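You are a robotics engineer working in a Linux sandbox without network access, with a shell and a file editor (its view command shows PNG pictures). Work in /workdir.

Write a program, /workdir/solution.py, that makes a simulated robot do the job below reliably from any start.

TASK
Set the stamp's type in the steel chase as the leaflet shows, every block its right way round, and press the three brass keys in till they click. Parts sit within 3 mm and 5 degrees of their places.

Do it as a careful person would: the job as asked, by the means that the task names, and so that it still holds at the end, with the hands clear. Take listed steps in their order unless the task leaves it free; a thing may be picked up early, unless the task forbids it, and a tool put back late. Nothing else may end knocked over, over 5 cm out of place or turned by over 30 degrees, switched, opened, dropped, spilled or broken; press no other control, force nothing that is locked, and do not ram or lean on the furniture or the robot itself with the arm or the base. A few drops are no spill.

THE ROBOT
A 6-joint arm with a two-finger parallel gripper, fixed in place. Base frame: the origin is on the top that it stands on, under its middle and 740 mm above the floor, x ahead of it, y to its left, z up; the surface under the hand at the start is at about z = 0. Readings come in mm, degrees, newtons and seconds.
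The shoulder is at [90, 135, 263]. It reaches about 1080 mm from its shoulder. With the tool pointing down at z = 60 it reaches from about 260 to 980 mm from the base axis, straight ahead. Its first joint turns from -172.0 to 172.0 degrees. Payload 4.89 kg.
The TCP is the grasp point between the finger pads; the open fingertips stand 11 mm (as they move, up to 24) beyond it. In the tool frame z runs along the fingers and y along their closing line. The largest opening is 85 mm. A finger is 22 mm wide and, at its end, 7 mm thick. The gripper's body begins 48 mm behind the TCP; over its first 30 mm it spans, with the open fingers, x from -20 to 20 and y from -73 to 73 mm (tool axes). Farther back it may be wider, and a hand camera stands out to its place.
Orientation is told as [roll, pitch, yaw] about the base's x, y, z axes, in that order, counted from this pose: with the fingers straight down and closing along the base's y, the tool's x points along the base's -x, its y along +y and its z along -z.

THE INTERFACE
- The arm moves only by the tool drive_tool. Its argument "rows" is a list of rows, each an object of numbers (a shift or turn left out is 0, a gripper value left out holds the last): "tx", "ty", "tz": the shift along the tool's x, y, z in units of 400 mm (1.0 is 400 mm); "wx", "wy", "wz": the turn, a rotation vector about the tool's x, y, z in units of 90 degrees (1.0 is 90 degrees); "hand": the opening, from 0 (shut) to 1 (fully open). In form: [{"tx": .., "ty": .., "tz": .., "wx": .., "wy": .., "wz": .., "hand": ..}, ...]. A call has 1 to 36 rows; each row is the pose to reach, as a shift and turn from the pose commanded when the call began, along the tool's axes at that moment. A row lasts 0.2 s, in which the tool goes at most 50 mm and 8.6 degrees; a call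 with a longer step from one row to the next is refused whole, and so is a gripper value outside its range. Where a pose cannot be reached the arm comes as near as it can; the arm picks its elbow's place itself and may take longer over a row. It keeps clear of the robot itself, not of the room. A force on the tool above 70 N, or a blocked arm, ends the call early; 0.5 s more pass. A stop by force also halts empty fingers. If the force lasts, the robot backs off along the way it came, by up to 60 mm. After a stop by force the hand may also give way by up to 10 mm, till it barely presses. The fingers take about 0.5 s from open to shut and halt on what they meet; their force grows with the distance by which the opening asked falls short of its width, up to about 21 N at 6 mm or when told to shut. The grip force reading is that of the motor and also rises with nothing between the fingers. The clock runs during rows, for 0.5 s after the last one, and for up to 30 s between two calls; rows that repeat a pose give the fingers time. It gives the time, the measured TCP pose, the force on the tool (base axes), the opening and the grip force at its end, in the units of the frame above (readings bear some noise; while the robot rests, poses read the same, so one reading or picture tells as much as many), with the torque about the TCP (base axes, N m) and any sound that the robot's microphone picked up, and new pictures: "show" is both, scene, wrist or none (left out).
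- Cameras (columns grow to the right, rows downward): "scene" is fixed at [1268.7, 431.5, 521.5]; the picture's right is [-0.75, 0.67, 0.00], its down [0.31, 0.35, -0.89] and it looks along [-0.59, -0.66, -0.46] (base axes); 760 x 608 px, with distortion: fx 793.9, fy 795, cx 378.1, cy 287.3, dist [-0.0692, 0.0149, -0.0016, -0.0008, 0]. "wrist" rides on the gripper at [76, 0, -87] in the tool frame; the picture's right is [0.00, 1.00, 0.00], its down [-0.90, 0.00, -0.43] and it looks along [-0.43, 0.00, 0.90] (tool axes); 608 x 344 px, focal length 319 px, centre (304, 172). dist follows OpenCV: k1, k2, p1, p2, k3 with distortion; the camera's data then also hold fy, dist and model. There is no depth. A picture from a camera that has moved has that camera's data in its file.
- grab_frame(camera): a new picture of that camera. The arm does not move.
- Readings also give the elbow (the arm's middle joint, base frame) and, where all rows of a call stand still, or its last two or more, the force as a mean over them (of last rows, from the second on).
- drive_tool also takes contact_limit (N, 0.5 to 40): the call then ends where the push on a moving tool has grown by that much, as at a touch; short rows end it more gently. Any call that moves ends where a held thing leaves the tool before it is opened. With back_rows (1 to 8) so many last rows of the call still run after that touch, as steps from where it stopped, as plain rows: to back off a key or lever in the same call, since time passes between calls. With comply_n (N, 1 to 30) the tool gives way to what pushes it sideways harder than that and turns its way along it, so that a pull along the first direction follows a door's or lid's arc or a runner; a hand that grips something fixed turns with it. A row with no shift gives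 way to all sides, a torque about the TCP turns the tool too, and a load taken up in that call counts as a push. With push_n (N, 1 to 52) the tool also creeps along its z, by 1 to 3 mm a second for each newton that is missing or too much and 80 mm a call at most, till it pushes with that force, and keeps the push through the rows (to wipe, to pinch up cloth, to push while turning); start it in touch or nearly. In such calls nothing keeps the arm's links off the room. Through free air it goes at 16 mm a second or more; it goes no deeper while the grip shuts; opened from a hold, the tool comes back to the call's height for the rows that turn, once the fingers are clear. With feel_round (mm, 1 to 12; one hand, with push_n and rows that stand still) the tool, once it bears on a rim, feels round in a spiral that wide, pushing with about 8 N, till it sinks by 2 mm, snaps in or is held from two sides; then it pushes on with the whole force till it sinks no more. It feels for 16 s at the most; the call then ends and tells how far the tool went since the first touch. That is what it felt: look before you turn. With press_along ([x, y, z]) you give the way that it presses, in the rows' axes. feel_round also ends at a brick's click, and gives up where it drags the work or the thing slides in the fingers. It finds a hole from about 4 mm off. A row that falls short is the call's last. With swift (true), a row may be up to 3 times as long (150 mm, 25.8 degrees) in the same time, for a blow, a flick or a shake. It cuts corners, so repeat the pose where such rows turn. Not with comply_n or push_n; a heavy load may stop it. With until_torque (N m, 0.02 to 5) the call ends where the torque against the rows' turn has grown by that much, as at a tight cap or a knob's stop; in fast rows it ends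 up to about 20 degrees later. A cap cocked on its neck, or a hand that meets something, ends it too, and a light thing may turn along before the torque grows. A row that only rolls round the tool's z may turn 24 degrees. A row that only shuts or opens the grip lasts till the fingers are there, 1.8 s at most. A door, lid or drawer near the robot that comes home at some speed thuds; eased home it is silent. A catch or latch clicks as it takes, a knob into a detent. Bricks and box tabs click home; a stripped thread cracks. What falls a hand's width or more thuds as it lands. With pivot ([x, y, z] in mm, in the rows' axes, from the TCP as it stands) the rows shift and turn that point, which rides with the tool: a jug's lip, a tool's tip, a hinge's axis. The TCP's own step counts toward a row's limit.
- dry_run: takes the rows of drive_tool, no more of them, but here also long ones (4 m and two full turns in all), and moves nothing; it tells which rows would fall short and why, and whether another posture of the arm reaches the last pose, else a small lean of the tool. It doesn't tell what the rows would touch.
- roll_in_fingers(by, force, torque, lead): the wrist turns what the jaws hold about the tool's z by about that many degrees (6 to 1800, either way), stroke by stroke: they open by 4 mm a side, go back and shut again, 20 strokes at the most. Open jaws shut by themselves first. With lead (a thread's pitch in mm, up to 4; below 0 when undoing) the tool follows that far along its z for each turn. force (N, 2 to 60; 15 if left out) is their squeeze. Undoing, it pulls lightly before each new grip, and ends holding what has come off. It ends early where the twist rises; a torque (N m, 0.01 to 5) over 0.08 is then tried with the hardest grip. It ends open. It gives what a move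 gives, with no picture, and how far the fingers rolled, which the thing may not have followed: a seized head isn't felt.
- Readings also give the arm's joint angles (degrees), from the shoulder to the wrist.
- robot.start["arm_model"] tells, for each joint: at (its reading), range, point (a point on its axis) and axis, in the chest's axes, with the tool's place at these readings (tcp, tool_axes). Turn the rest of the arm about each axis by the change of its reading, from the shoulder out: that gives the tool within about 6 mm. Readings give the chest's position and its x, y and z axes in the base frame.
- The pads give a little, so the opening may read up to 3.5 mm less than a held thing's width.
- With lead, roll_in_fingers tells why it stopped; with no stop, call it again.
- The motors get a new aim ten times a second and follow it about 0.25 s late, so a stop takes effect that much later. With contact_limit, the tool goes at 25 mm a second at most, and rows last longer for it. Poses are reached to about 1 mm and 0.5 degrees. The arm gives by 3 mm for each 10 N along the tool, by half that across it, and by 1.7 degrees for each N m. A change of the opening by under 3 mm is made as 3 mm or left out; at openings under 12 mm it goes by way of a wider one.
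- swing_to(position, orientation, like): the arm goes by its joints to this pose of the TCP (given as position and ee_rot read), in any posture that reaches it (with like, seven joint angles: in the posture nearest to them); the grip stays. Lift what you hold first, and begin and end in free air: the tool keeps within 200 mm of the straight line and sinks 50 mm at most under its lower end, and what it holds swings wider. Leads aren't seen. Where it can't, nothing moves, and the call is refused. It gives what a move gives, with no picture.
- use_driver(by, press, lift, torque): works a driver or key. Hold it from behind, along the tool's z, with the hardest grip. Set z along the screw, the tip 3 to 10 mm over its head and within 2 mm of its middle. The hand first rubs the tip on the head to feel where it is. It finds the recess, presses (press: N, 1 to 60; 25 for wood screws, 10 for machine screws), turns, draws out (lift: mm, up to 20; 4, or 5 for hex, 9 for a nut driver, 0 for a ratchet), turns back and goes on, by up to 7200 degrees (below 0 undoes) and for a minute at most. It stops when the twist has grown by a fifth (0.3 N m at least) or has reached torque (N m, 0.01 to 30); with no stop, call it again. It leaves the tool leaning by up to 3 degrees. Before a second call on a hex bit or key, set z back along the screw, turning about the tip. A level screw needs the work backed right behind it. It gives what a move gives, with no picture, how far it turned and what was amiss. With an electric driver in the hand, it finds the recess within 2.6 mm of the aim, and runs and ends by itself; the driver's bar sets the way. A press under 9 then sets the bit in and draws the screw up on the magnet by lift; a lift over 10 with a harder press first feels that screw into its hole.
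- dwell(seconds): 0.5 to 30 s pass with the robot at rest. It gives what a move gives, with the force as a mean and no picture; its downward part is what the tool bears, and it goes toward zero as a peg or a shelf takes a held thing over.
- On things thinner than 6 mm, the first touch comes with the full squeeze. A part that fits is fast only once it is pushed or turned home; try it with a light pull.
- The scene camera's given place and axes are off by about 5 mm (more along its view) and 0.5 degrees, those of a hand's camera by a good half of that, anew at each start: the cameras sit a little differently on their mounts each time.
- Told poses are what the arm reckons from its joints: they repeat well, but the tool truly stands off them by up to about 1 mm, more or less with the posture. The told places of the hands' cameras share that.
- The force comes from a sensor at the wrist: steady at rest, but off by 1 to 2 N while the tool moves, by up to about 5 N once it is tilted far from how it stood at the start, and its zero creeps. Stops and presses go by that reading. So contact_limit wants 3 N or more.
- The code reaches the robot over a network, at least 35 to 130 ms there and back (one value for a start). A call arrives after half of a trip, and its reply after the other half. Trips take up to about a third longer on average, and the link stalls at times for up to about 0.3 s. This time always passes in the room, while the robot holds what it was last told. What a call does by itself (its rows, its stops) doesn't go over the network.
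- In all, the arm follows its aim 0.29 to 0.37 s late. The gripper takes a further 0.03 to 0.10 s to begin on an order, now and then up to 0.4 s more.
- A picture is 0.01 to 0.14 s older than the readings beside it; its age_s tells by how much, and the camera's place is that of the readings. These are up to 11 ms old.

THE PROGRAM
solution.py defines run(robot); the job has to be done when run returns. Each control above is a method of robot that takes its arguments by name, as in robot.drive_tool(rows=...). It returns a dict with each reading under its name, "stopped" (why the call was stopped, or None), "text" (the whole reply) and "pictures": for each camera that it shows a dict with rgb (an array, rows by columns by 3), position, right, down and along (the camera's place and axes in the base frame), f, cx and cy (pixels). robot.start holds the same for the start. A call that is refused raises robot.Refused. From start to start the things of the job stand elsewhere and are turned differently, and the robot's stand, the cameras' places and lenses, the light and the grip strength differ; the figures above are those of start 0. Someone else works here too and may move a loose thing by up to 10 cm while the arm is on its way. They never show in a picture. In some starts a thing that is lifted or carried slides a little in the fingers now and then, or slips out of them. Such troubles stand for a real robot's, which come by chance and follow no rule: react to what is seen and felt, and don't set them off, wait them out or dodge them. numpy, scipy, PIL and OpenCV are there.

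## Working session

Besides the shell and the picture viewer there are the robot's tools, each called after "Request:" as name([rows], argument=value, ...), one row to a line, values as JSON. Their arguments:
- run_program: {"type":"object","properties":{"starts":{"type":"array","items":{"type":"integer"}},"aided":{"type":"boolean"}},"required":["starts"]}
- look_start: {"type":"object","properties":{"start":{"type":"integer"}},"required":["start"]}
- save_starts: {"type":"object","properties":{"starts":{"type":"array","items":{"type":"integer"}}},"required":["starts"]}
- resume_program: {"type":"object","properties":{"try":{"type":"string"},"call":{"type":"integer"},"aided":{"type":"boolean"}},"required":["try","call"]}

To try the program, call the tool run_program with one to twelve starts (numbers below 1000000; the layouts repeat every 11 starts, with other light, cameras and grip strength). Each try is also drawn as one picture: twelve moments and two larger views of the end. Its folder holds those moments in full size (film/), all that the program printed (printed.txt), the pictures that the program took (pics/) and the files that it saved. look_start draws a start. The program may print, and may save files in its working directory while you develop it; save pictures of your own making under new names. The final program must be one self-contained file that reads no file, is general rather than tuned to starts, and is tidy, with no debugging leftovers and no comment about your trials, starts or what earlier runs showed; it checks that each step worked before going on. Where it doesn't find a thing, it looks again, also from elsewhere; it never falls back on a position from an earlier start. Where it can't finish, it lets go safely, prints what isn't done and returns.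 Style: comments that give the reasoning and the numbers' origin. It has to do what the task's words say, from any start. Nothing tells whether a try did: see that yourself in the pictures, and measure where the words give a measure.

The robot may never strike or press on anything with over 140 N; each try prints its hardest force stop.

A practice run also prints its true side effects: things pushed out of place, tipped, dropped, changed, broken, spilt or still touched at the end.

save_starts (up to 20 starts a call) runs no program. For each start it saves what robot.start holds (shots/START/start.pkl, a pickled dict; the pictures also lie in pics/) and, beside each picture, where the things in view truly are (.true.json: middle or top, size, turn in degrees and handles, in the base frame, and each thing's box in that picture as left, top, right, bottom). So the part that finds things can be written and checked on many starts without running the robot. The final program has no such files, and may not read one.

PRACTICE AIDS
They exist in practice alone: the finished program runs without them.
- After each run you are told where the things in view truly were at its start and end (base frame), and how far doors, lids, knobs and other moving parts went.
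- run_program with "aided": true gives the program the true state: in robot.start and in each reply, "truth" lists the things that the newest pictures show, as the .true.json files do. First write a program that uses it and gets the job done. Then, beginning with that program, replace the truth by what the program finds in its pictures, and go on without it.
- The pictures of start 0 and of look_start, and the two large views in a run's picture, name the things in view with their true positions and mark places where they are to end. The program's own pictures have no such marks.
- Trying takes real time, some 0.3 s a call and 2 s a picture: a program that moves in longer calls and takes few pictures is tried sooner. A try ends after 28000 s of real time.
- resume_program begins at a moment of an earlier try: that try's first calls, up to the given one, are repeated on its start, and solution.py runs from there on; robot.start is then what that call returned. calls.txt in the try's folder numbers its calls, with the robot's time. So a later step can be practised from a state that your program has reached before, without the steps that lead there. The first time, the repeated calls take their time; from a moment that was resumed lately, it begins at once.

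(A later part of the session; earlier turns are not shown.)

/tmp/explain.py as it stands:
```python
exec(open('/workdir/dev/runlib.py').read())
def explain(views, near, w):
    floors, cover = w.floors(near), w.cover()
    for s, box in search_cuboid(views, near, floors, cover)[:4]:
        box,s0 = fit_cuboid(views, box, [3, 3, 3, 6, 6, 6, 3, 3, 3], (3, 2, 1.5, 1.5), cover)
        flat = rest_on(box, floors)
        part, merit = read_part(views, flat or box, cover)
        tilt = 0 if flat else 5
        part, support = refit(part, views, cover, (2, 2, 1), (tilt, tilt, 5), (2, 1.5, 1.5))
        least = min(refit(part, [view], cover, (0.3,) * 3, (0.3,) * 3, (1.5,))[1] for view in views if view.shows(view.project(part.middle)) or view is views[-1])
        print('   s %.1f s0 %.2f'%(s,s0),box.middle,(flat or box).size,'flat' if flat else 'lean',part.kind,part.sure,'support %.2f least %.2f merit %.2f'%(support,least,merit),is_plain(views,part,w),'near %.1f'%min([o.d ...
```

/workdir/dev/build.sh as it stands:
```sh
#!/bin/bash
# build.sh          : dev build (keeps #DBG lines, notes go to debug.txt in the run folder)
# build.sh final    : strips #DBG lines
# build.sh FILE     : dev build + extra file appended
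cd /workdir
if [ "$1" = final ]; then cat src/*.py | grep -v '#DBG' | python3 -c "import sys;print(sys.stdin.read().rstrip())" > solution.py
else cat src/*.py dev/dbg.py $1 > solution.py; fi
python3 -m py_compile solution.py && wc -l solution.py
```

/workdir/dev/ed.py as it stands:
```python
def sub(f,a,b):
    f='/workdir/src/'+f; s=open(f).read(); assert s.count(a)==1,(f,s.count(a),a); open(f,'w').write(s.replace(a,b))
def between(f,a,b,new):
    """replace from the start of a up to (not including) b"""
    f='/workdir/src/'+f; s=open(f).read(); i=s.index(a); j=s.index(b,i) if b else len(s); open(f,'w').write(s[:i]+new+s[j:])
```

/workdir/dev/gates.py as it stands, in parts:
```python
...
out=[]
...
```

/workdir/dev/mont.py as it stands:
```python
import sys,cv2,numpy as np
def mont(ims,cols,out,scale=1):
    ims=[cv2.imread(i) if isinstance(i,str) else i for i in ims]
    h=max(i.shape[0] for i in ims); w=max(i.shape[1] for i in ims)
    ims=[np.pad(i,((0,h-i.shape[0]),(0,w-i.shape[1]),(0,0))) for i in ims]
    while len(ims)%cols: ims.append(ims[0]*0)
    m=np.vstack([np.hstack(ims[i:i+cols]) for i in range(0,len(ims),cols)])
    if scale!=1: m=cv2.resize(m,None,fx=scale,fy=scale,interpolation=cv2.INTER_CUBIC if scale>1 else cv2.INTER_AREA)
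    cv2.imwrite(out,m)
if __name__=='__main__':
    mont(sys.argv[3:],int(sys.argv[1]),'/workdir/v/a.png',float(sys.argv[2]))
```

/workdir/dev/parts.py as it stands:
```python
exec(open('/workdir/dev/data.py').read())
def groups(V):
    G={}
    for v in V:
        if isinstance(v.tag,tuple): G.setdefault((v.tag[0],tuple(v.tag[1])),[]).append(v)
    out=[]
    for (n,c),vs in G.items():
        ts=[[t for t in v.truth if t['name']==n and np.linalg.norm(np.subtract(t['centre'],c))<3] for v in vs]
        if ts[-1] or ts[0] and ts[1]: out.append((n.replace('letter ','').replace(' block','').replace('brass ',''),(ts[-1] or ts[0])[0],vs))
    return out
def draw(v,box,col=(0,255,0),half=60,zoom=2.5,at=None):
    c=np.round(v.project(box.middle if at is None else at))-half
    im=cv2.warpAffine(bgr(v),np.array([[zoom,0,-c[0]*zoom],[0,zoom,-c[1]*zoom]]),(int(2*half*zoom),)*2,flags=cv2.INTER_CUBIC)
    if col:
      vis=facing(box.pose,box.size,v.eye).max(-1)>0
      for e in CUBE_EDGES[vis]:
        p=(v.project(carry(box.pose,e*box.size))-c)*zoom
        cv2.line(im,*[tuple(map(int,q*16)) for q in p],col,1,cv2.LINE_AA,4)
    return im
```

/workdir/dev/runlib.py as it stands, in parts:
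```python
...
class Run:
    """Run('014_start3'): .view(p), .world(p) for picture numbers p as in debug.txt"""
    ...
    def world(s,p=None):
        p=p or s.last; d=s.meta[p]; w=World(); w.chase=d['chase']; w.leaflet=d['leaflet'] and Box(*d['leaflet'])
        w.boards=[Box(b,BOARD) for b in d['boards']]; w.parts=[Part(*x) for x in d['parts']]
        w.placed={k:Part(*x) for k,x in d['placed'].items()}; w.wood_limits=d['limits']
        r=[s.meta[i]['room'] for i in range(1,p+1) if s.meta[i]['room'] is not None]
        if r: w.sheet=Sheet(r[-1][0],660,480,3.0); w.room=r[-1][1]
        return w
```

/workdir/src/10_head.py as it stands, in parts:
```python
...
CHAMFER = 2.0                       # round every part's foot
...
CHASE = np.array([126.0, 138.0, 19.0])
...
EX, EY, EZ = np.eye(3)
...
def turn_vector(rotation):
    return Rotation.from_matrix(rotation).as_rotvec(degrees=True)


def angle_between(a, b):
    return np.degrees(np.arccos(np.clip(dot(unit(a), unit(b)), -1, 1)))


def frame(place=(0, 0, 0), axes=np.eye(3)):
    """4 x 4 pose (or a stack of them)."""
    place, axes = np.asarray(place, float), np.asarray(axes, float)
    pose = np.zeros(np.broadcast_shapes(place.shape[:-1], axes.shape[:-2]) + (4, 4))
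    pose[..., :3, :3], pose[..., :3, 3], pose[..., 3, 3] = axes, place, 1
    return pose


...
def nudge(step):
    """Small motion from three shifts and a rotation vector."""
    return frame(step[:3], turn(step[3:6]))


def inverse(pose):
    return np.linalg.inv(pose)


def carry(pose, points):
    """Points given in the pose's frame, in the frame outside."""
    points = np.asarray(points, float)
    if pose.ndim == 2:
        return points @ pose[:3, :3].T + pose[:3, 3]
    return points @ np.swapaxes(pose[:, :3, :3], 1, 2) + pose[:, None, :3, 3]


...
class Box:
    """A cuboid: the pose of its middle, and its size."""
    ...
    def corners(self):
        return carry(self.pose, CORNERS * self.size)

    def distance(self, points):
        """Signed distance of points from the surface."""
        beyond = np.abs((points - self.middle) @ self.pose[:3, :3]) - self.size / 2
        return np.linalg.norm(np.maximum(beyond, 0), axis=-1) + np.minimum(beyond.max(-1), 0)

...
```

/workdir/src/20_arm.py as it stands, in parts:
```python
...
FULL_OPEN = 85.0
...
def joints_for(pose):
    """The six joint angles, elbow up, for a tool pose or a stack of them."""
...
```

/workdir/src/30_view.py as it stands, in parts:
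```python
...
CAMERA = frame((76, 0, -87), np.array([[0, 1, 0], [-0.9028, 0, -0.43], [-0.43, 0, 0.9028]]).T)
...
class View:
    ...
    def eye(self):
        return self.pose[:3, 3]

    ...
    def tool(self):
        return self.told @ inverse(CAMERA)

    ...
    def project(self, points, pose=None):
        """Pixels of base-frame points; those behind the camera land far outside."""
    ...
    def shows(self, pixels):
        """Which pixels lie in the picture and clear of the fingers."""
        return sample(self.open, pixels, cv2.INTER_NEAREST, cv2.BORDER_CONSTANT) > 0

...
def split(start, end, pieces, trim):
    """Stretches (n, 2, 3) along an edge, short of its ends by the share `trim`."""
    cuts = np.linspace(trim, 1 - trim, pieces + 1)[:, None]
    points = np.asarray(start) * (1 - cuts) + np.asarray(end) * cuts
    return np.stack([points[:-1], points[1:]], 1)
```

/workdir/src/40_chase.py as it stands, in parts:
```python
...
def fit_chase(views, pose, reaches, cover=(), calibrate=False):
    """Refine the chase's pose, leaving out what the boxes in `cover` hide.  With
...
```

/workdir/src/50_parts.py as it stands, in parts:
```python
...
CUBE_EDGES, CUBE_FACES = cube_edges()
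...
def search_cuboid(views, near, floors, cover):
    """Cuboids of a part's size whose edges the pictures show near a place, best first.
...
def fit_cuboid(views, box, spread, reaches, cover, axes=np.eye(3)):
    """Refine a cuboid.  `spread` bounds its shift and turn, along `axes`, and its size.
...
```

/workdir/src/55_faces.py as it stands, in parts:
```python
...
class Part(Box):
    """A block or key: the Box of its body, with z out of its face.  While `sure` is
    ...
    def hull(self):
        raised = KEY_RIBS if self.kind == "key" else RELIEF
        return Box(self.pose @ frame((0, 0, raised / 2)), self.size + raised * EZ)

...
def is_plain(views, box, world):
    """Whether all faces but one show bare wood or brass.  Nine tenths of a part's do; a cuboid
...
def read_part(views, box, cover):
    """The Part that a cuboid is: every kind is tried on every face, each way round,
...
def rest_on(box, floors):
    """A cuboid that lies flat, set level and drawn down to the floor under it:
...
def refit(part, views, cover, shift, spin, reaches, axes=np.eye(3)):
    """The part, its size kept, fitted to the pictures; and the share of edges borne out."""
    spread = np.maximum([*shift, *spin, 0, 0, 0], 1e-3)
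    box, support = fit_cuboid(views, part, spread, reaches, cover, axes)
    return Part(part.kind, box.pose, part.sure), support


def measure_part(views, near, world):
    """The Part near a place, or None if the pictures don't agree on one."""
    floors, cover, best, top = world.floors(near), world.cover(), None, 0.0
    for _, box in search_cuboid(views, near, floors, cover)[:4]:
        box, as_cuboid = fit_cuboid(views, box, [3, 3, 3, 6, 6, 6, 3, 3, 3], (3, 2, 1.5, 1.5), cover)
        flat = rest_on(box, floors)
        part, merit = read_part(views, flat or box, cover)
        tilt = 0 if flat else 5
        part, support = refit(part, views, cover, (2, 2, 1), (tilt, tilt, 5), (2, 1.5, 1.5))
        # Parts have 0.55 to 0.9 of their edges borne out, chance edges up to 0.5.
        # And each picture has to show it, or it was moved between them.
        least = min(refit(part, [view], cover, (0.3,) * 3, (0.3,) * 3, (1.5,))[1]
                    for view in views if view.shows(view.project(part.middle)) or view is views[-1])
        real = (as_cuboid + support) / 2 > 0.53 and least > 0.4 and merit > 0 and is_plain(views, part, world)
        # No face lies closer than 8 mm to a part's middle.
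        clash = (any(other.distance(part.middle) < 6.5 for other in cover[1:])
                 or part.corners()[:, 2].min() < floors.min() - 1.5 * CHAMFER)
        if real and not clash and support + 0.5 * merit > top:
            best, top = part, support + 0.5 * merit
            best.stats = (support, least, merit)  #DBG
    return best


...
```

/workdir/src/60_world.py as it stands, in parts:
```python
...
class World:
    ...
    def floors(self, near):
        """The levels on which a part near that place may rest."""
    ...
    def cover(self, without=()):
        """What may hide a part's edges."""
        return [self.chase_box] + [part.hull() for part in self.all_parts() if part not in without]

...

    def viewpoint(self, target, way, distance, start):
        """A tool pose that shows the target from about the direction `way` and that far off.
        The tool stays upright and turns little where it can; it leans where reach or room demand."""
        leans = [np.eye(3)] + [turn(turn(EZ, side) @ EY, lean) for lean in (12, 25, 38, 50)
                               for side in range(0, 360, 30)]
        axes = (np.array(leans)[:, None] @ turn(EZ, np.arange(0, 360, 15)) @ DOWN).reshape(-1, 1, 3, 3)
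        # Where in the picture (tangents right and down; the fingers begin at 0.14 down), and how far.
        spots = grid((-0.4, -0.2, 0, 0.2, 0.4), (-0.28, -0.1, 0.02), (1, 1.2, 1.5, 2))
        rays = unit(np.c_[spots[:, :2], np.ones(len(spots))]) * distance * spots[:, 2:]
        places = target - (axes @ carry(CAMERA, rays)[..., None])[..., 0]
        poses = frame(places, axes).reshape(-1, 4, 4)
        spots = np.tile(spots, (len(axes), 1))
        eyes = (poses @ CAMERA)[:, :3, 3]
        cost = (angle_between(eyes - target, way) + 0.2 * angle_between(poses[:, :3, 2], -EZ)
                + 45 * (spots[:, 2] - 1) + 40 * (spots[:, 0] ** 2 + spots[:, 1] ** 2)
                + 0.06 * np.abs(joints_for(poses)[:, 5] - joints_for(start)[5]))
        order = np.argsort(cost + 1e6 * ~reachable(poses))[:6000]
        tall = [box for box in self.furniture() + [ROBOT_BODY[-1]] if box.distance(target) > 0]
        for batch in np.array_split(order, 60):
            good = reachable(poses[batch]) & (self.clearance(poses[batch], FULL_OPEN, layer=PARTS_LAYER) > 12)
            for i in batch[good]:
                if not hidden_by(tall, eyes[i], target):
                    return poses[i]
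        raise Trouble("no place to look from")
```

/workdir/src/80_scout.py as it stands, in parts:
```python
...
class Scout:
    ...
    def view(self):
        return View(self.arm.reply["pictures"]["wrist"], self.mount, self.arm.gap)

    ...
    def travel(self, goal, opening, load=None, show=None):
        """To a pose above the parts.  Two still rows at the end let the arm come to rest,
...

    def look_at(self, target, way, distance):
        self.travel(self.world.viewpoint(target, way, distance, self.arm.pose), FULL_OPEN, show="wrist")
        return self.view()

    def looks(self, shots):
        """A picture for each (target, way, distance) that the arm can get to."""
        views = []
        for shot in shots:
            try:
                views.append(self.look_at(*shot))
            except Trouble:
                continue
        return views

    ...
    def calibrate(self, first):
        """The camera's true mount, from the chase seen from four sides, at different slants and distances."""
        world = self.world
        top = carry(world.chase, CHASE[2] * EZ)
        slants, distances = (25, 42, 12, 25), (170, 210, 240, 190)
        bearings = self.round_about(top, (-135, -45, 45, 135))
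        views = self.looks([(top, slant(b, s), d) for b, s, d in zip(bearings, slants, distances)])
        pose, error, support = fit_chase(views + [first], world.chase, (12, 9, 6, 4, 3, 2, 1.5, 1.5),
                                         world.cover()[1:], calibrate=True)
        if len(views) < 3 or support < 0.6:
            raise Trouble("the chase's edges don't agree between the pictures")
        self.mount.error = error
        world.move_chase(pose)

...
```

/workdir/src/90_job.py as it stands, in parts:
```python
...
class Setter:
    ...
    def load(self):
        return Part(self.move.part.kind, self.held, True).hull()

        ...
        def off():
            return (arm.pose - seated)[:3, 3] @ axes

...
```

```bash
cd /workdir && cat dev/gates.py; python3 - <<'EOF'
exec(open('dev/ed.py').read())
sub('60_world.py','''    def viewpoint(self, target, way, distance, start):
        """A tool pose that shows the target from about the direction `way` and that far off.
        The tool stays upright and turns little where it can; it leans where reach or room demand."""''',
'''    def viewpoint(self, target, way, distance, roll):
        """A tool pose that shows the target from about the direction `way` and that far off.
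        The tool stays upright and the last joint near `roll` where they can; reach and room go first."""''')
sub('60_world.py','joints_for(poses)[:, 5] - joints_for(start)[5]))','joints_for(poses)[:, 5] - roll))')
sub('80_scout.py','''    def look_at(self, target, way, distance):
        self.travel(self.world.viewpoint(target, way, distance, self.arm.pose), FULL_OPEN, show="wrist")
''','''    def look_at(self, target, way, distance, roll=None):
        roll = joints_for(self.arm.pose)[5] if roll is None else roll
        self.travel(self.world.viewpoint(target, way, distance, roll), FULL_OPEN, show="wrist")
''')
sub('80_scout.py','''        """A picture for each (target, way, distance) that the arm can get to."""''','''        """A picture for each shot (the arguments of look_at) that the arm can get to."""''')
sub('80_scout.py','''        """The camera's true mount, from the chase seen from four sides, at different slants and distances."""''',
'''        """The camera's true mount, from the chase seen from four sides, at different slants and distances;
        and at three rolls of the wrist, since only these tell the camera's place across the tool."""''')
sub('80_scout.py','''        pose, error, support = fit_chase(views + [first]''','''        rolls = np.copysign(120, joints_for(self.arm.pose)[5]) * np.array([1, 0, -1])
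        views += self.looks([(top, EZ, 190, roll) for roll in rolls])
        pose, error, support = fit_chase(views + [first]''')
sub('80_scout.py','if len(views) < 3 or support < 0.6:','if len(views) < 4 or support < 0.6:')
EOF
grep -n "viewpoint" src/*.py dev/*.py | grep -v good_ | grep -v resume_gen
cat > /tmp/t6.py <<'EOF'
exec(open('/tmp/explain.py').read())
import os
for d in sorted(glob.glob('/workdir/runs/01[89]_*')+glob.glob('/workdir/runs/020_*')+glob.glob('/workdir/runs/027_start36')):
    r=Run(os.path.basename(d))
    cal=[p for p in r.meta if not np.allclose(r.meta[p]['error'],np.eye(4))][0]
    w=r.world(cal); top=carry(w.chase,CHASE[2]*EZ); out=[]
    T=[r.view(q).tool for q in range(cal-4,cal)]
    for roll in (120,0,-120):
        p=w.viewpoint(top,EZ,190,roll); T.append(p); out.append('J6 %4.0f lean %2.0f d %3.0f'%(joints_for(p)[5],angle_between(p[:3,2],-EZ),np.linalg.norm((p@CAMERA)[:3,3]-top)))
    T=np.array(T)
    print(os.path.basename(d),' | '.join(out),'spread y %.2f z %.2f'%(np.sqrt(T[:,:3,1].var(0).sum()),np.sqrt(T[:,:3,2].var(0).sum())))
EOF
python3 /tmp/t6.py
```

```text
# features of all first-three-view inspections in the given runs, with truth -> /tmp/gates_<arg>.pkl
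exec(open('/workdir/dev/runlib.py').read())
out=[]
for f in sorted(sum([glob.glob('/workdir/runs/%s*/debug.txt'%a) for a in sys.argv[2:]],[])):
    name=f.split('/')[-2]; r=Run(name)
    for l in open(f):
        if ' inspect ' not in l: continue
        if int(l.split()[1][1:])>330: break
        p=int(l.split()[1][1:]); near=np.array(re.findall(r'[-\d.]+',l.split('[')[1].split(']')[0]),float); n=int(l.split()[-1])
        ps=list(range(p-n+1,p+1)); ps=ps if name>'021' else ps[:3]; w=r.world(ps[-1]); views=[r.view(q) for q in ps]; cover=w.cover(); floors=w.floors(near)
        T=[t for q in ps for t in r.meta[q]['truth'] or [] if 'block' in t['name'] or 'key' in t['name']]
        for s, box in search_cuboid(views, near, floors, cover)[:4]:
            box,s0 = fit_cuboid(views, box, [3, 3, 3, 6, 6, 6, 3, 3, 3], (3, 2, 1.5, 1.5), cover)
            flat = rest_on(box, floors)
            part, merit = read_part(views, flat or box, cover)
            tilt = 0 if flat else 5
            part, support = refit(part, views, cover, (2, 2, 1), (tilt, tilt, 5), (2, 1.5, 1.5))
            least = min(refit(part, [view], cover, (0.3,) * 3, (0.3,) * 3, (1.5,))[1] for view in views if view.shows(view.project(part.middle)) or view is views[-1])
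            inside = carry(part.pose, grid(*[np.linspace(-6, 6, 5)] * 3))
            rgb = np.concatenate([c[seen] for c, seen in (view.colours(inside) for view in views)])
            err=min([np.linalg.norm(t['centre']-part.hull().middle) for t in T]+[999])
            clash = (any(other.distance(part.middle) < 4 for other in cover[1:]), part.corners()[:, 2].min() < floors.min() - 1.5 * CHAMFER)
            out.append(dict(pose=part.pose,ps=ps,name=name,p=p,z=part.middle[2],onchase=bool(w.chase_box.covers(part.middle,10)),s=s/len(views),s0=s0,support=support,least=least,merit=merit,wood=w.wooden(rgb).mean() if len(rgb) else 0,err=err,flat=flat is not None,sure=part.sure,kind=part.kind,clash=clash))
pickle.dump(out,open('/tmp/gates_%s.pkl'%sys.argv[1],'wb'))
src/60_world.py:157:    def viewpoint(self, target, way, distance, roll):
src/80_scout.py:34:        self.travel(self.world.viewpoint(target, way, distance, roll), FULL_OPEN, show="wrist")
dev/collect.py:11:    v=look(w.viewpoint(hint,EZ,420,arm.aim),'first')
dev/collect.py:14:        try: look(w.viewpoint(carry(w.chase,(x,y,0)),EZ,420,arm.aim),'survey')
dev/collect.py:32:            try: look(w.viewpoint(p,way(az+a,38),160,arm.aim),(t['name'],t['centre']))
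dev/phys.py:11:    v=look(w.viewpoint(hint,EZ,420,arm.aim),'first')
018_start6 J6  127 lean 25 d 190 | J6   -7 lean 25 d 190 | J6 -117 lean 25 d 190 spread y 0.95 z 0.33
018_start7 J6  114 lean 25 d 190 | J6    7 lean 25 d 190 | J6 -128 lean 25 d 190 spread y 0.88 z 0.43
019_start1 J6  130 lean 25 d 190 | J6  -10 lean 25 d 190 | J6 -127 lean 25 d 190 spread y 0.97 z 0.33
019_start2 J6  135 lean 25 d 190 | J6   -7 lean 25 d 190 | J6 -123 lean 25 d 190 spread y 0.95 z 0.34
019_start4 J6  130 lean 25 d 190 | J6  -10 lean 25 d 190 | J6 -127 lean 25 d 190 spread y 0.96 z 0.33
019_start5 J6  106 lean 25 d 190 | J6    0 lean 25 d 190 | J6 -106 lean 25 d 190 spread y 0.86 z 0.39
020_start0 J6  120 lean 25 d 190 | J6    6 lean 25 d 190 | J6 -137 lean 25 d 190 spread y 0.87 z 0.39
020_start10 J6  119 lean 25 d 190 | J6    5 lean 25 d 190 | J6 -104 lean 25 d 190 spread y 0.86 z 0.39
020_start8 J6  104 lean 25 d 190 | J6   -4 lean 25 d 190 | J6 -119 lean 25 d 190 spread y 0.97 z 0.33
020_start9 J6  129 lean 25 d 190 | J6  -11 lean 25 d 190 | J6 -129 lean 25 d 190 spread y 0.84 z 0.42
027_start36 J6  135 lean 25 d 190 | J6   -7 lean 25 d 190 | J6 -123 lean 25 d 190 spread y 0.95 z 0.36
```

```bash
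cd /workdir && cat > dev/gates2.py <<'EOF'
# gates2.py TAG BIAS RUNS.. : gate features with an added sideways mount bias -> /tmp/g2_TAG.pkl
exec(open('/workdir/dev/runlib.py').read())
out=[]; bias=float(sys.argv[2])
for f in sorted(sum([glob.glob('/workdir/runs/%s*/debug.txt'%a) for a in sys.argv[3:]],[])):
    name=f.split('/')[-2]; r=Run(name); err0=r.meta[r.last]['error']@frame((bias,0,0))
    for l in open(f):
        if ' inspect ' not in l and '  comb' not in l: continue
        p=int(l.split()[1][1:])
        if p>260: break
        near=np.array(re.findall(r'[-\d.]+',l.split('[')[1].split(']')[0]),float)
        n=3 if '  comb' in l else int(l.split()[-1])
        if '  comb' in l and (r.meta[p]['c']!=int(l.split()[0][1:]) or np.linalg.norm(r.view(p).eye-near)<190 or np.random.rand()<0.6): continue
        ps=list(range(p-n+1,p+1))[:3]; w=r.world(ps[-1]); views=[r.view(q,err0) for q in ps]; cover=w.cover(); floors=w.floors(near)
        T=[t for q in ps for t in r.meta[q]['truth'] or [] if 'block' in t['name'] or 'key' in t['name']]
        for s, box in search_cuboid(views, near, floors, cover)[:4]:
            box,s0 = fit_cuboid(views, box, [3, 3, 3, 6, 6, 6, 3, 3, 3], (3, 2, 1.5, 1.5), cover)
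            flat = rest_on(box, floors)
            part, merit = read_part(views, flat or box, cover)
            tilt = 0 if flat else 5
            part, support = refit(part, views, cover, (2, 2, 1), (tilt, tilt, 5), (2, 1.5, 1.5))
            vs=[view for view in views if view.shows(view.project(part.middle)) or view is views[-1]]
            least = min(refit(part, [view], cover, (0.3,) * 3, (0.3,) * 3, (1.5,))[1] for view in vs)
            alone = [refit(part, [view], cover, (0.3,) * 3, (0.3,) * 3, (3, 2, 1.5))[1] for view in vs]
            err=min([np.linalg.norm(t['centre']-part.hull().middle) for t in T]+[999])
            clash = any(other.distance(part.middle) < 6.5 for other in cover[1:]) or part.corners()[:, 2].min() < floors.min() - 1.5 * CHAMFER
            out.append(dict(name=name,p=p,near=tuple(near),s0=s0,support=support,least=least,alone=alone,merit=merit,plain=is_plain(views,part,w),err=err,flat=flat is not None,sure=part.sure,kind=part.kind,clash=clash))
    pickle.dump(out,open('/tmp/g2_%s.pkl'%sys.argv[1],'wb'))
EOF
export OMP_NUM_THREADS=1 OPENBLAS_NUM_THREADS=1
(python3 dev/gates2.py a0 0 018 019_start1 019_start5 021 022 024 025 > /tmp/a0.log 2>&1 &) ; python3 dev/gates2.py b 0.55 018_start7 019 020_start8 020_start0 > /tmp/b.log 2>&1; sleep 1; while pgrep -f gates2.py >/dev/null; do sleep 5; done; cat /tmp/a0.log /tmp/b.log
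```

```text
Still running in the background as job /tmp/bash_jobs.1000/faa098e59c94 (pid 6487).
```

```bash
sleep 240; ps aux | grep "python3 dev/gates2" | grep -v grep | cut -c1-150; ls -la /tmp/g2_*; cat /tmp/a0.log /tmp/b.log
```

```text
-rw-r--r-- 1 agent agent 372581 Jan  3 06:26 /tmp/g2_a0.pkl
-rw-r--r-- 1 agent agent 194222 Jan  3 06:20 /tmp/g2_b.pkl
```

```bash
cd /workdir && cat > /tmp/g2.py <<'EOF'
import pickle,numpy as np,collections
for tag in ('a0','b'):
    D=pickle.load(open('/tmp/g2_%s.pkl'%tag,'rb'))
    G=collections.defaultdict(list)
    for d in D: G[d['name'],d['p'],d['near']].append(d)
    base=lambda d: d['merit']>0 and d['plain'] and not d['clash']
    J=lambda d:(d['s0']+d['support'])/2
    rules={
     'now':lambda d: base(d) and J(d)>0.53 and d['least']>0.4,
     'alone':lambda d: base(d) and J(d)>0.53 and min(d['alone'])>0.4,
     'alone45':lambda d: base(d) and J(d)>0.53 and min(d['alone'])>0.45,
     'J45 mean62':lambda d: base(d) and J(d)>0.45 and np.mean(d['alone'])>0.62 and min(d['alone'])>0.4,
     'either':lambda d: base(d) and (J(d)>0.53 or np.mean(d['alone'])>0.65) and min(d['alone'])>0.4,
     'J+merit':lambda d: base(d) and J(d)+0.15*d['merit']>0.55 and min(d['alone'])>0.4,
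     'J+.2merit':lambda d: base(d) and J(d)+0.2*d['merit']>0.56 and min(d['alone'])>0.4,
     'J+.25merit':lambda d: base(d) and J(d)+0.25*d['merit']>0.57 and min(d['alone'])>0.42,
    }
    has=[g for g in G.values() if any(d['err']<2.5 for d in g)]
    print(tag,len(G),'groups',len(has),'with a true candidate')
    for n,f in rules.items():
        ok=wrong=0
        for g in G.values():
            a=[d for d in g if f(d)]
            if a:
                b=max(a,key=lambda d:d['support']+0.5*d['merit'])
                ok+=b['err']<3; wrong+=b['err']>=3
        print('  %-12s found %d wrong %d'%(n,ok,wrong))
    F=[d for d in D if d['err']>5 and base(d)]
    F.sort(key=lambda d:-(J(d)+0.2*d['merit']))
    for d in F[:7]: print('   F',d['name'],d['p'],d['kind'],d['sure'],'J %.2f least %.2f merit %.2f err %.0f'%(J(d),d['least'],d['merit'],d['err']),np.round(d['alone'],2))
    T=[max([d for d in g if d['err']<2.5],key=lambda d:J(d)+0.2*d['merit']) for g in has]; T.sort(key=lambda d:J(d)+0.2*d['merit'])
    for d in T[:7]: print('   T',d['name'],d['p'],d['kind'],d['sure'],'J %.2f least %.2f merit %.2f err %.1f'%(J(d),d['least'],d['merit'],d['err']),np.round(d['alone'],2),d['plain'],d['clash'])
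EOF
python3 /tmp/g2.py
```

```text
a0 353 groups 211 with a true candidate
  now          found 211 wrong 1
  alone        found 211 wrong 1
  alone45      found 210 wrong 1
  J45 mean62   found 210 wrong 1
  either       found 211 wrong 1
  J+merit      found 211 wrong 1
  J+.2merit    found 211 wrong 1
  J+.25merit   found 211 wrong 1
   F 021_start15 165 A False J 0.54 least 0.43 merit 0.25 err 5 [0.66 0.43 0.58]
   F 018_start6 29 moon True J 0.58 least 0.40 merit 0.06 err 5 [0.41 0.42 0.43]
   F 021_start15 165 A False J 0.52 least 0.30 merit 0.17 err 8 [0.57 0.28 0.34]
   F 022_start15 88 A False J 0.48 least 0.45 merit 0.17 err 7 [0.61 0.46 0.45]
   F 022_start15 91 A False J 0.46 least 0.11 merit 0.23 err 7 [0.59 0.11 0.5 ]
   F 022_start15 100 star False J 0.46 least 0.47 merit 0.22 err 5 [0.46 0.5  0.52]
   F 022_start15 21 E False J 0.46 least 0.14 merit 0.24 err 29 [0.44 0.69 0.14]
   T 021_start15 75 star False J 0.54 least 0.44 merit 0.22 err 2.4 [0.68 0.5  0.44] True False
   T 018_start7 91 H False J 0.60 least 0.53 merit 0.25 err 1.6 [0.59 0.63 0.54] True False
   T 025_start2 18 key False J 0.67 least 0.73 merit 0.12 err 0.6 [0.74 0.8  0.8 ] True False
   T 018_start7 146 N False J 0.65 least 0.68 merit 0.35 err 0.8 [0.82 0.68 0.69] True False
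   T 021_start15 101 H False J 0.67 least 0.58 merit 0.29 err 1.8 [0.58 0.71 0.66] True False
   T 021_start13 100 M False J 0.68 least 0.75 merit 0.29 err 1.0 [0.77 0.94 0.77] True False
   T 019_start5 138 key False J 0.71 least 0.85 merit 0.17 err 1.2 [0.89 0.88 0.85] True False
b 183 groups 165 with a true candidate
  now          found 148 wrong 4
  alone        found 152 wrong 3
  alone45      found 152 wrong 3
  J45 mean62   found 164 wrong 2
  either       found 162 wrong 3
  J+merit      found 164 wrong 2
  J+.2merit    found 164 wrong 2
  J+.25merit   found 164 wrong 2
   F 019_start2 28 E True J 0.59 least 0.53 merit 0.60 err 5 [0.65 0.53 0.69]
   F 018_start7 88 D False J 0.33 least 0.14 merit 0.26 err 37 [0.27 0.63 0.14]
   F 018_start7 130 A False J 0.31 least 0.20 merit 0.19 err 64 [0.39 0.51 0.19]
   F 018_start7 68 A False J 0.30 least 0.11 merit 0.17 err 36 [0.24 0.59 0.13]
   F 018_start7 103 H False J 0.30 least 0.22 merit 0.17 err 19 [0.31 0.39 0.22]
   F 018_start7 130 A False J 0.26 least 0.20 merit 0.29 err 56 [0.2  0.33 0.19]
   F 018_start7 71 E False J 0.30 least 0.10 merit 0.08 err 73 [0.1  0.4  0.36]
   T 018_start7 19 D False J 0.53 least 0.38 merit 0.25 err 1.7 [0.64 0.69 0.73] True False
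   T 019_start4 49 star True J 0.49 least 0.46 merit 0.49 err 1.1 [0.63 0.72 0.71] True False
   T 019_start2 61 moon True J 0.50 least 0.40 merit 0.52 err 0.6 [0.67 0.71 0.79] True False
   T 018_start7 54 star True J 0.49 least 0.30 merit 0.61 err 0.9 [0.76 0.68 0.79] True False
   T 018_start7 182 heart True J 0.48 least 0.52 merit 0.70 err 1.2 [0.67 0.7  0.75] True False
   T 018_start7 22 H True J 0.50 least 0.54 merit 0.65 err 1.2 [0.63 0.6  0.7 ] True False
   T 018_start7 135 tree False J 0.58 least 0.36 merit 0.26 err 2.1 [0.78 0.68 0.71] True False
```

```bash
cd /workdir && python3 - <<'EOF'
exec(open('dev/ed.py').read())
sub('55_faces.py','''        # Parts have 0.55 to 0.9 of their edges borne out, chance edges up to 0.5.
        # And each picture has to show it, or it was moved between them.
        least = min(refit(part, [view], cover, (0.3,) * 3, (0.3,) * 3, (1.5,))[1]
                    for view in views if view.shows(view.project(part.middle)) or view is views[-1])
        real = (as_cuboid + support) / 2 > 0.53 and least > 0.4 and merit > 0 and is_plain(views, part, world)
''','''        # Parts have 0.5 to 0.9 of their edges borne out, chance edges up to 0.5; a face that
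        # reads well settles it.  And each picture has to show it, or it was moved between them.
        least = min(refit(part, [view], cover, (0.3,) * 3, (0.3,) * 3, (3, 2, 1.5))[1]
                    for view in views if view.shows(view.project(part.middle)) or view is views[-1])
        real = ((as_cuboid + support) / 2 + 0.2 * merit > 0.56 and least > 0.4 and merit > 0
                and is_plain(views, part, world))
''')
EOF
grep -H " held 0.[0-7]" runs/01[89]*/debug.txt runs/020*/debug.txt runs/027*/debug.txt | cut -c1-170
cat > /tmp/t7.py <<'EOF'
exec(open('/tmp/explain.py').read())
sys.path.insert(0,'/workdir/dev')
from mont import mont
ims=[]
for name,p in (('027_start36',198),('027_start36',203),('027_start33',101),('027_start35',126)):
    r=Run(name); v=r.view(p); d=r.meta[p]; print(name,p,d['kind'])
    if d['held'] is None: continue
    part=Part(d['kind'],v.tool@d['held'],True)
    x,y=np.round(v.project(part.middle)).astype(int)
    im=cv2.resize(np.pad(v.rgb[...,::-1],((70,70),(70,70),(0,0)))[y:y+140,x:x+140],None,fx=4,fy=4,interpolation=cv2.INTER_CUBIC)
    for e in carry(part.pose,CUBE_EDGES*part.size):
        for q in (v.project(e)-(x-70,y-70)+0.5)*4-0.5: cv2.circle(im,tuple(np.round(q).astype(int)),2,(0,255,0),-1)
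    ims.append(im)
mont(ims,2,'/workdir/v/a.png')
EOF
python3 /tmp/t7.py
```

```text
runs/018_start6/debug.txt:c182 p105 409s   held 0.78 [-0.2 -0.  -0.2] [-0.  -1.1  0. ] ((letter m block [ 0.9  0.2 -1.6] 0 0))
runs/018_start6/debug.txt:c346 p148 694s   held 0.78 [0.5 0.  0.4] [-0.   0.4  0. ] ((tree block [0.8 0.  1.3] 0 0))
runs/018_start7/debug.txt:c223 p155 575s   held 0.62 [-0.3  0.  -0.1] [ 0.   1.1 -0. ] ((letter d block [0.7 0.  1.3] 0 0))
runs/018_start7/debug.txt:c376 p187 823s   held 0.71 [-0.1  0.   0.1] [ 0.   1.2 -0. ] ((tree block [0.1 0.  1. ] 0 0))
runs/019_start2/debug.txt:c75 p66 192s   held 0.77 [-0.9 -0.   0.4] [ 0.  -0.3  0. ] ((letter h block [-0.3 -0.5  1.1] -180 0))
runs/019_start2/debug.txt:c252 p107 528s   held 0.70 [-0.3 -0.  -0.1] [-0.   1.2  0. ] ((letter e block [0.5 0.5 1.5] 0 0))
runs/019_start2/debug.txt:c307 p116 624s   held 0.75 [-0.5  0.   0.2] [-0.  -0.6 -0. ] ((heart block [-0.1 -0.9  0.5] -1 0))
runs/019_start5/debug.txt:c91 p74 234s   held 0.75 [0.3 0.  0.1] [-0.   0.7  0. ] ((letter h block [-0.5  0.3  1. ] 180 0))
runs/019_start5/debug.txt:c274 p107 511s   held 0.76 [ 0.7 -0.   0.5] [ 0.   0.4 -0. ] ((tree block [0.8 0.4 1.6] 0 0))
runs/019_start5/debug.txt:c440 p155 929s   held 0.77 [-0.5  0.   0.2] [-0.  -0.3 -0. ] ((brass key [-0.2 -0.8  1. ] -180 1))
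runs/020_start0/debug.txt:c80 p65 200s   held 0.75 [0.5 0.  0.3] [-0. -1.  0.] ((letter a block [ 0.4 -0.3  1.9] 1 0))
runs/027_start33/debug.txt:c240 p101 455s   held 0.59 [-0.1 -0.   0.1] [-0.   1.2  0. ] ()
runs/027_start34/debug.txt:c428 p172 928s   held 0.75 [0.4 0.  0.4] [-0.   1.   0.1] ()
runs/027_start34/debug.txt:c468 p179 991s   held 0.78 [0.4 0.  0.4] [-0.   0.8  0. ] ()
runs/027_start35/debug.txt:c352 p126 705s   held 0.71 [ 0.6 -0.2 -0.2] [-0.  -1.7 -0. ] ()
runs/027_start36/debug.txt:c427 p198 1049s   held 0.55 [-0.7  0.  -0.2] [ 0.   1.7 -0. ] ()
runs/027_start36/debug.txt:c442 p203 1076s   held 0.75 [-0.   0.  -0.1] [ 0.   0.8 -0.1] ()
runs/027_start36/debug.txt:c515 p217 1203s   held 0.76 [ 0.4 -0.   0.2] [ 0.   0.5 -0. ] ()
027_start36 198 E
027_start36 203 E
027_start33 101 moon
027_start35 126 key
```

View /workdir/v/a.png

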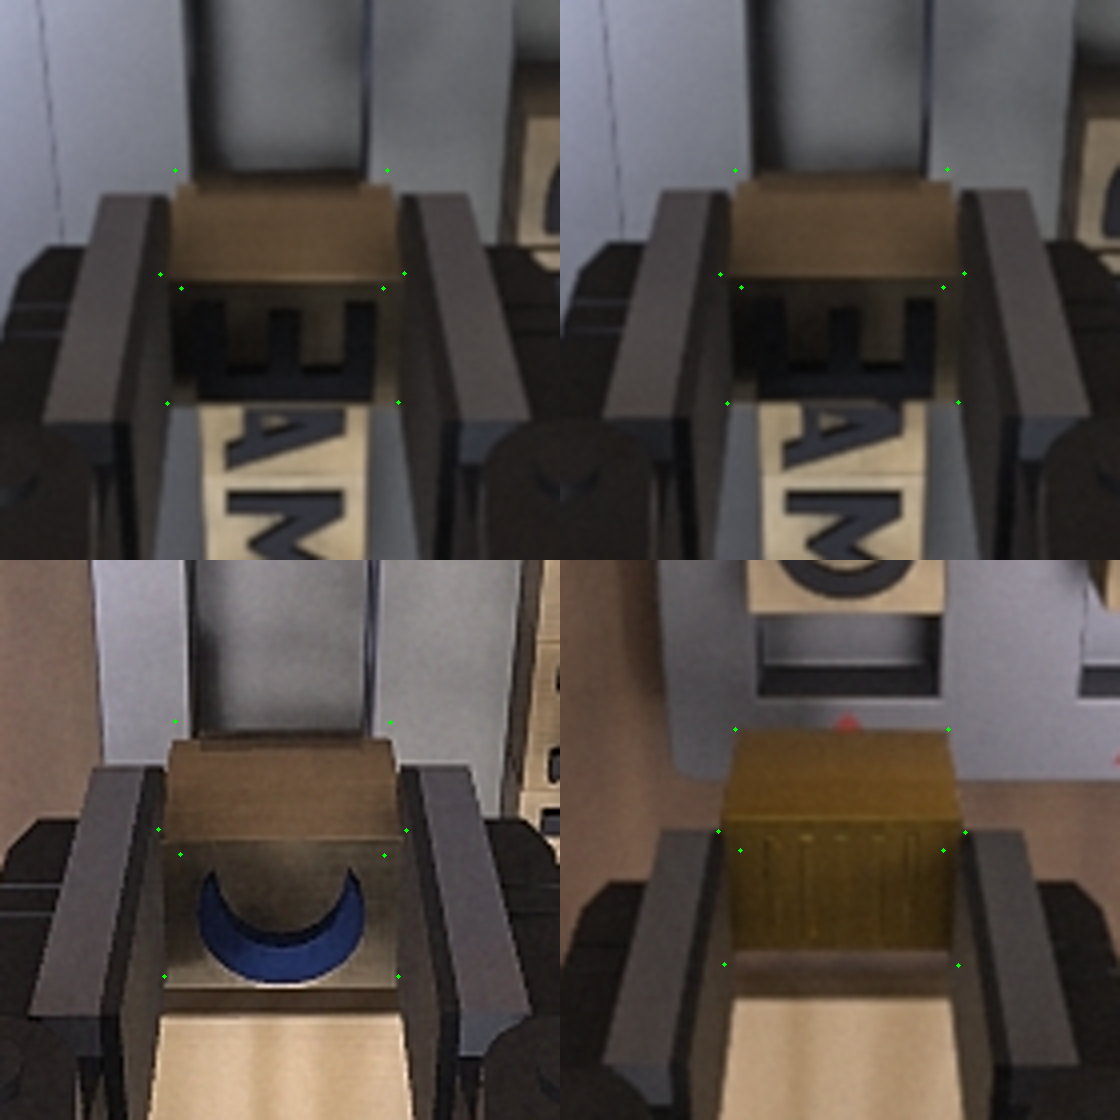

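```bash
cd /workdir && cat > /tmp/t8.py <<'EOF'
exec(open('/tmp/explain.py').read())
rng=np.random.default_rng(0)
def held(view,part):
    body = Box(part.pose @ frame((0, 0, CHAMFER / 2)), part.size - CHAMFER * EZ)
    spread = (0.4, 0.3, 0.4, 0.3, 1.0, 0.3, 1e-3, 1e-3, 1e-3)
    found, support = fit_cuboid([view], body, spread, (4, 3, 2, 1.5, 1.5), [], view.tool[:3, :3])
    slide = inverse(body.pose) @ found.pose
    return support, np.linalg.norm(slide[:3, 3]) > 2.5 or np.linalg.norm(turn_vector(slide[:3, :3])) > 5
V=[]
for name in ('027_start31','027_start32','027_start33','027_start36'):
    r=Run(name)
    V+=[(r.view(p),d) for p,d in r.meta.items() if d['held'] is not None and d['gap']<26]
print(len(V))
for label,step in (('none',np.zeros(6)),('x2',[2,0,0,0,0,0]),('x4',[4,0,0,0,0,0]),('z3',[0,0,3,0,0,0]),('z6',[0,0,6,0,0,0]),('r6',[0,0,0,0,6,0]),('r12',[0,0,0,0,12,0]),('r25',[0,0,0,0,25,0])):
    o=np.array([held(v,Part(d['kind'],v.tool@d['held']@nudge(np.array(step,float)*rng.choice([-1,1])),True)) for v,d in V])
    print(label,'flagged at .55: %.2f  .5: %.2f .45: %.2f'%tuple(np.mean((o[:,0]<t)|(o[:,1]>0)) for t in (.55,.5,.45)),'median support %.2f'%np.median(o[:,0]))
EOF
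python3 /tmp/t8.py
```

```text
63
none flagged at .55: 0.05  .5: 0.03 .45: 0.03 median support 0.91
x2 flagged at .55: 0.44  .5: 0.43 .45: 0.43 median support 0.66
x4 flagged at .55: 0.95  .5: 0.79 .45: 0.71 median support 0.33
z3 flagged at .55: 0.25  .5: 0.22 .45: 0.19 median support 0.78
z6 flagged at .55: 0.84  .5: 0.78 .45: 0.73 median support 0.34
r6 flagged at .55: 0.03  .5: 0.03 .45: 0.03 median support 0.75
r12 flagged at .55: 0.11  .5: 0.10 .45: 0.06 median support 0.68
r25 flagged at .55: 0.32  .5: 0.27 .45: 0.21 median support 0.67
```

```bash
cd /workdir && dev/build.sh
```

```text
2050 solution.py
```

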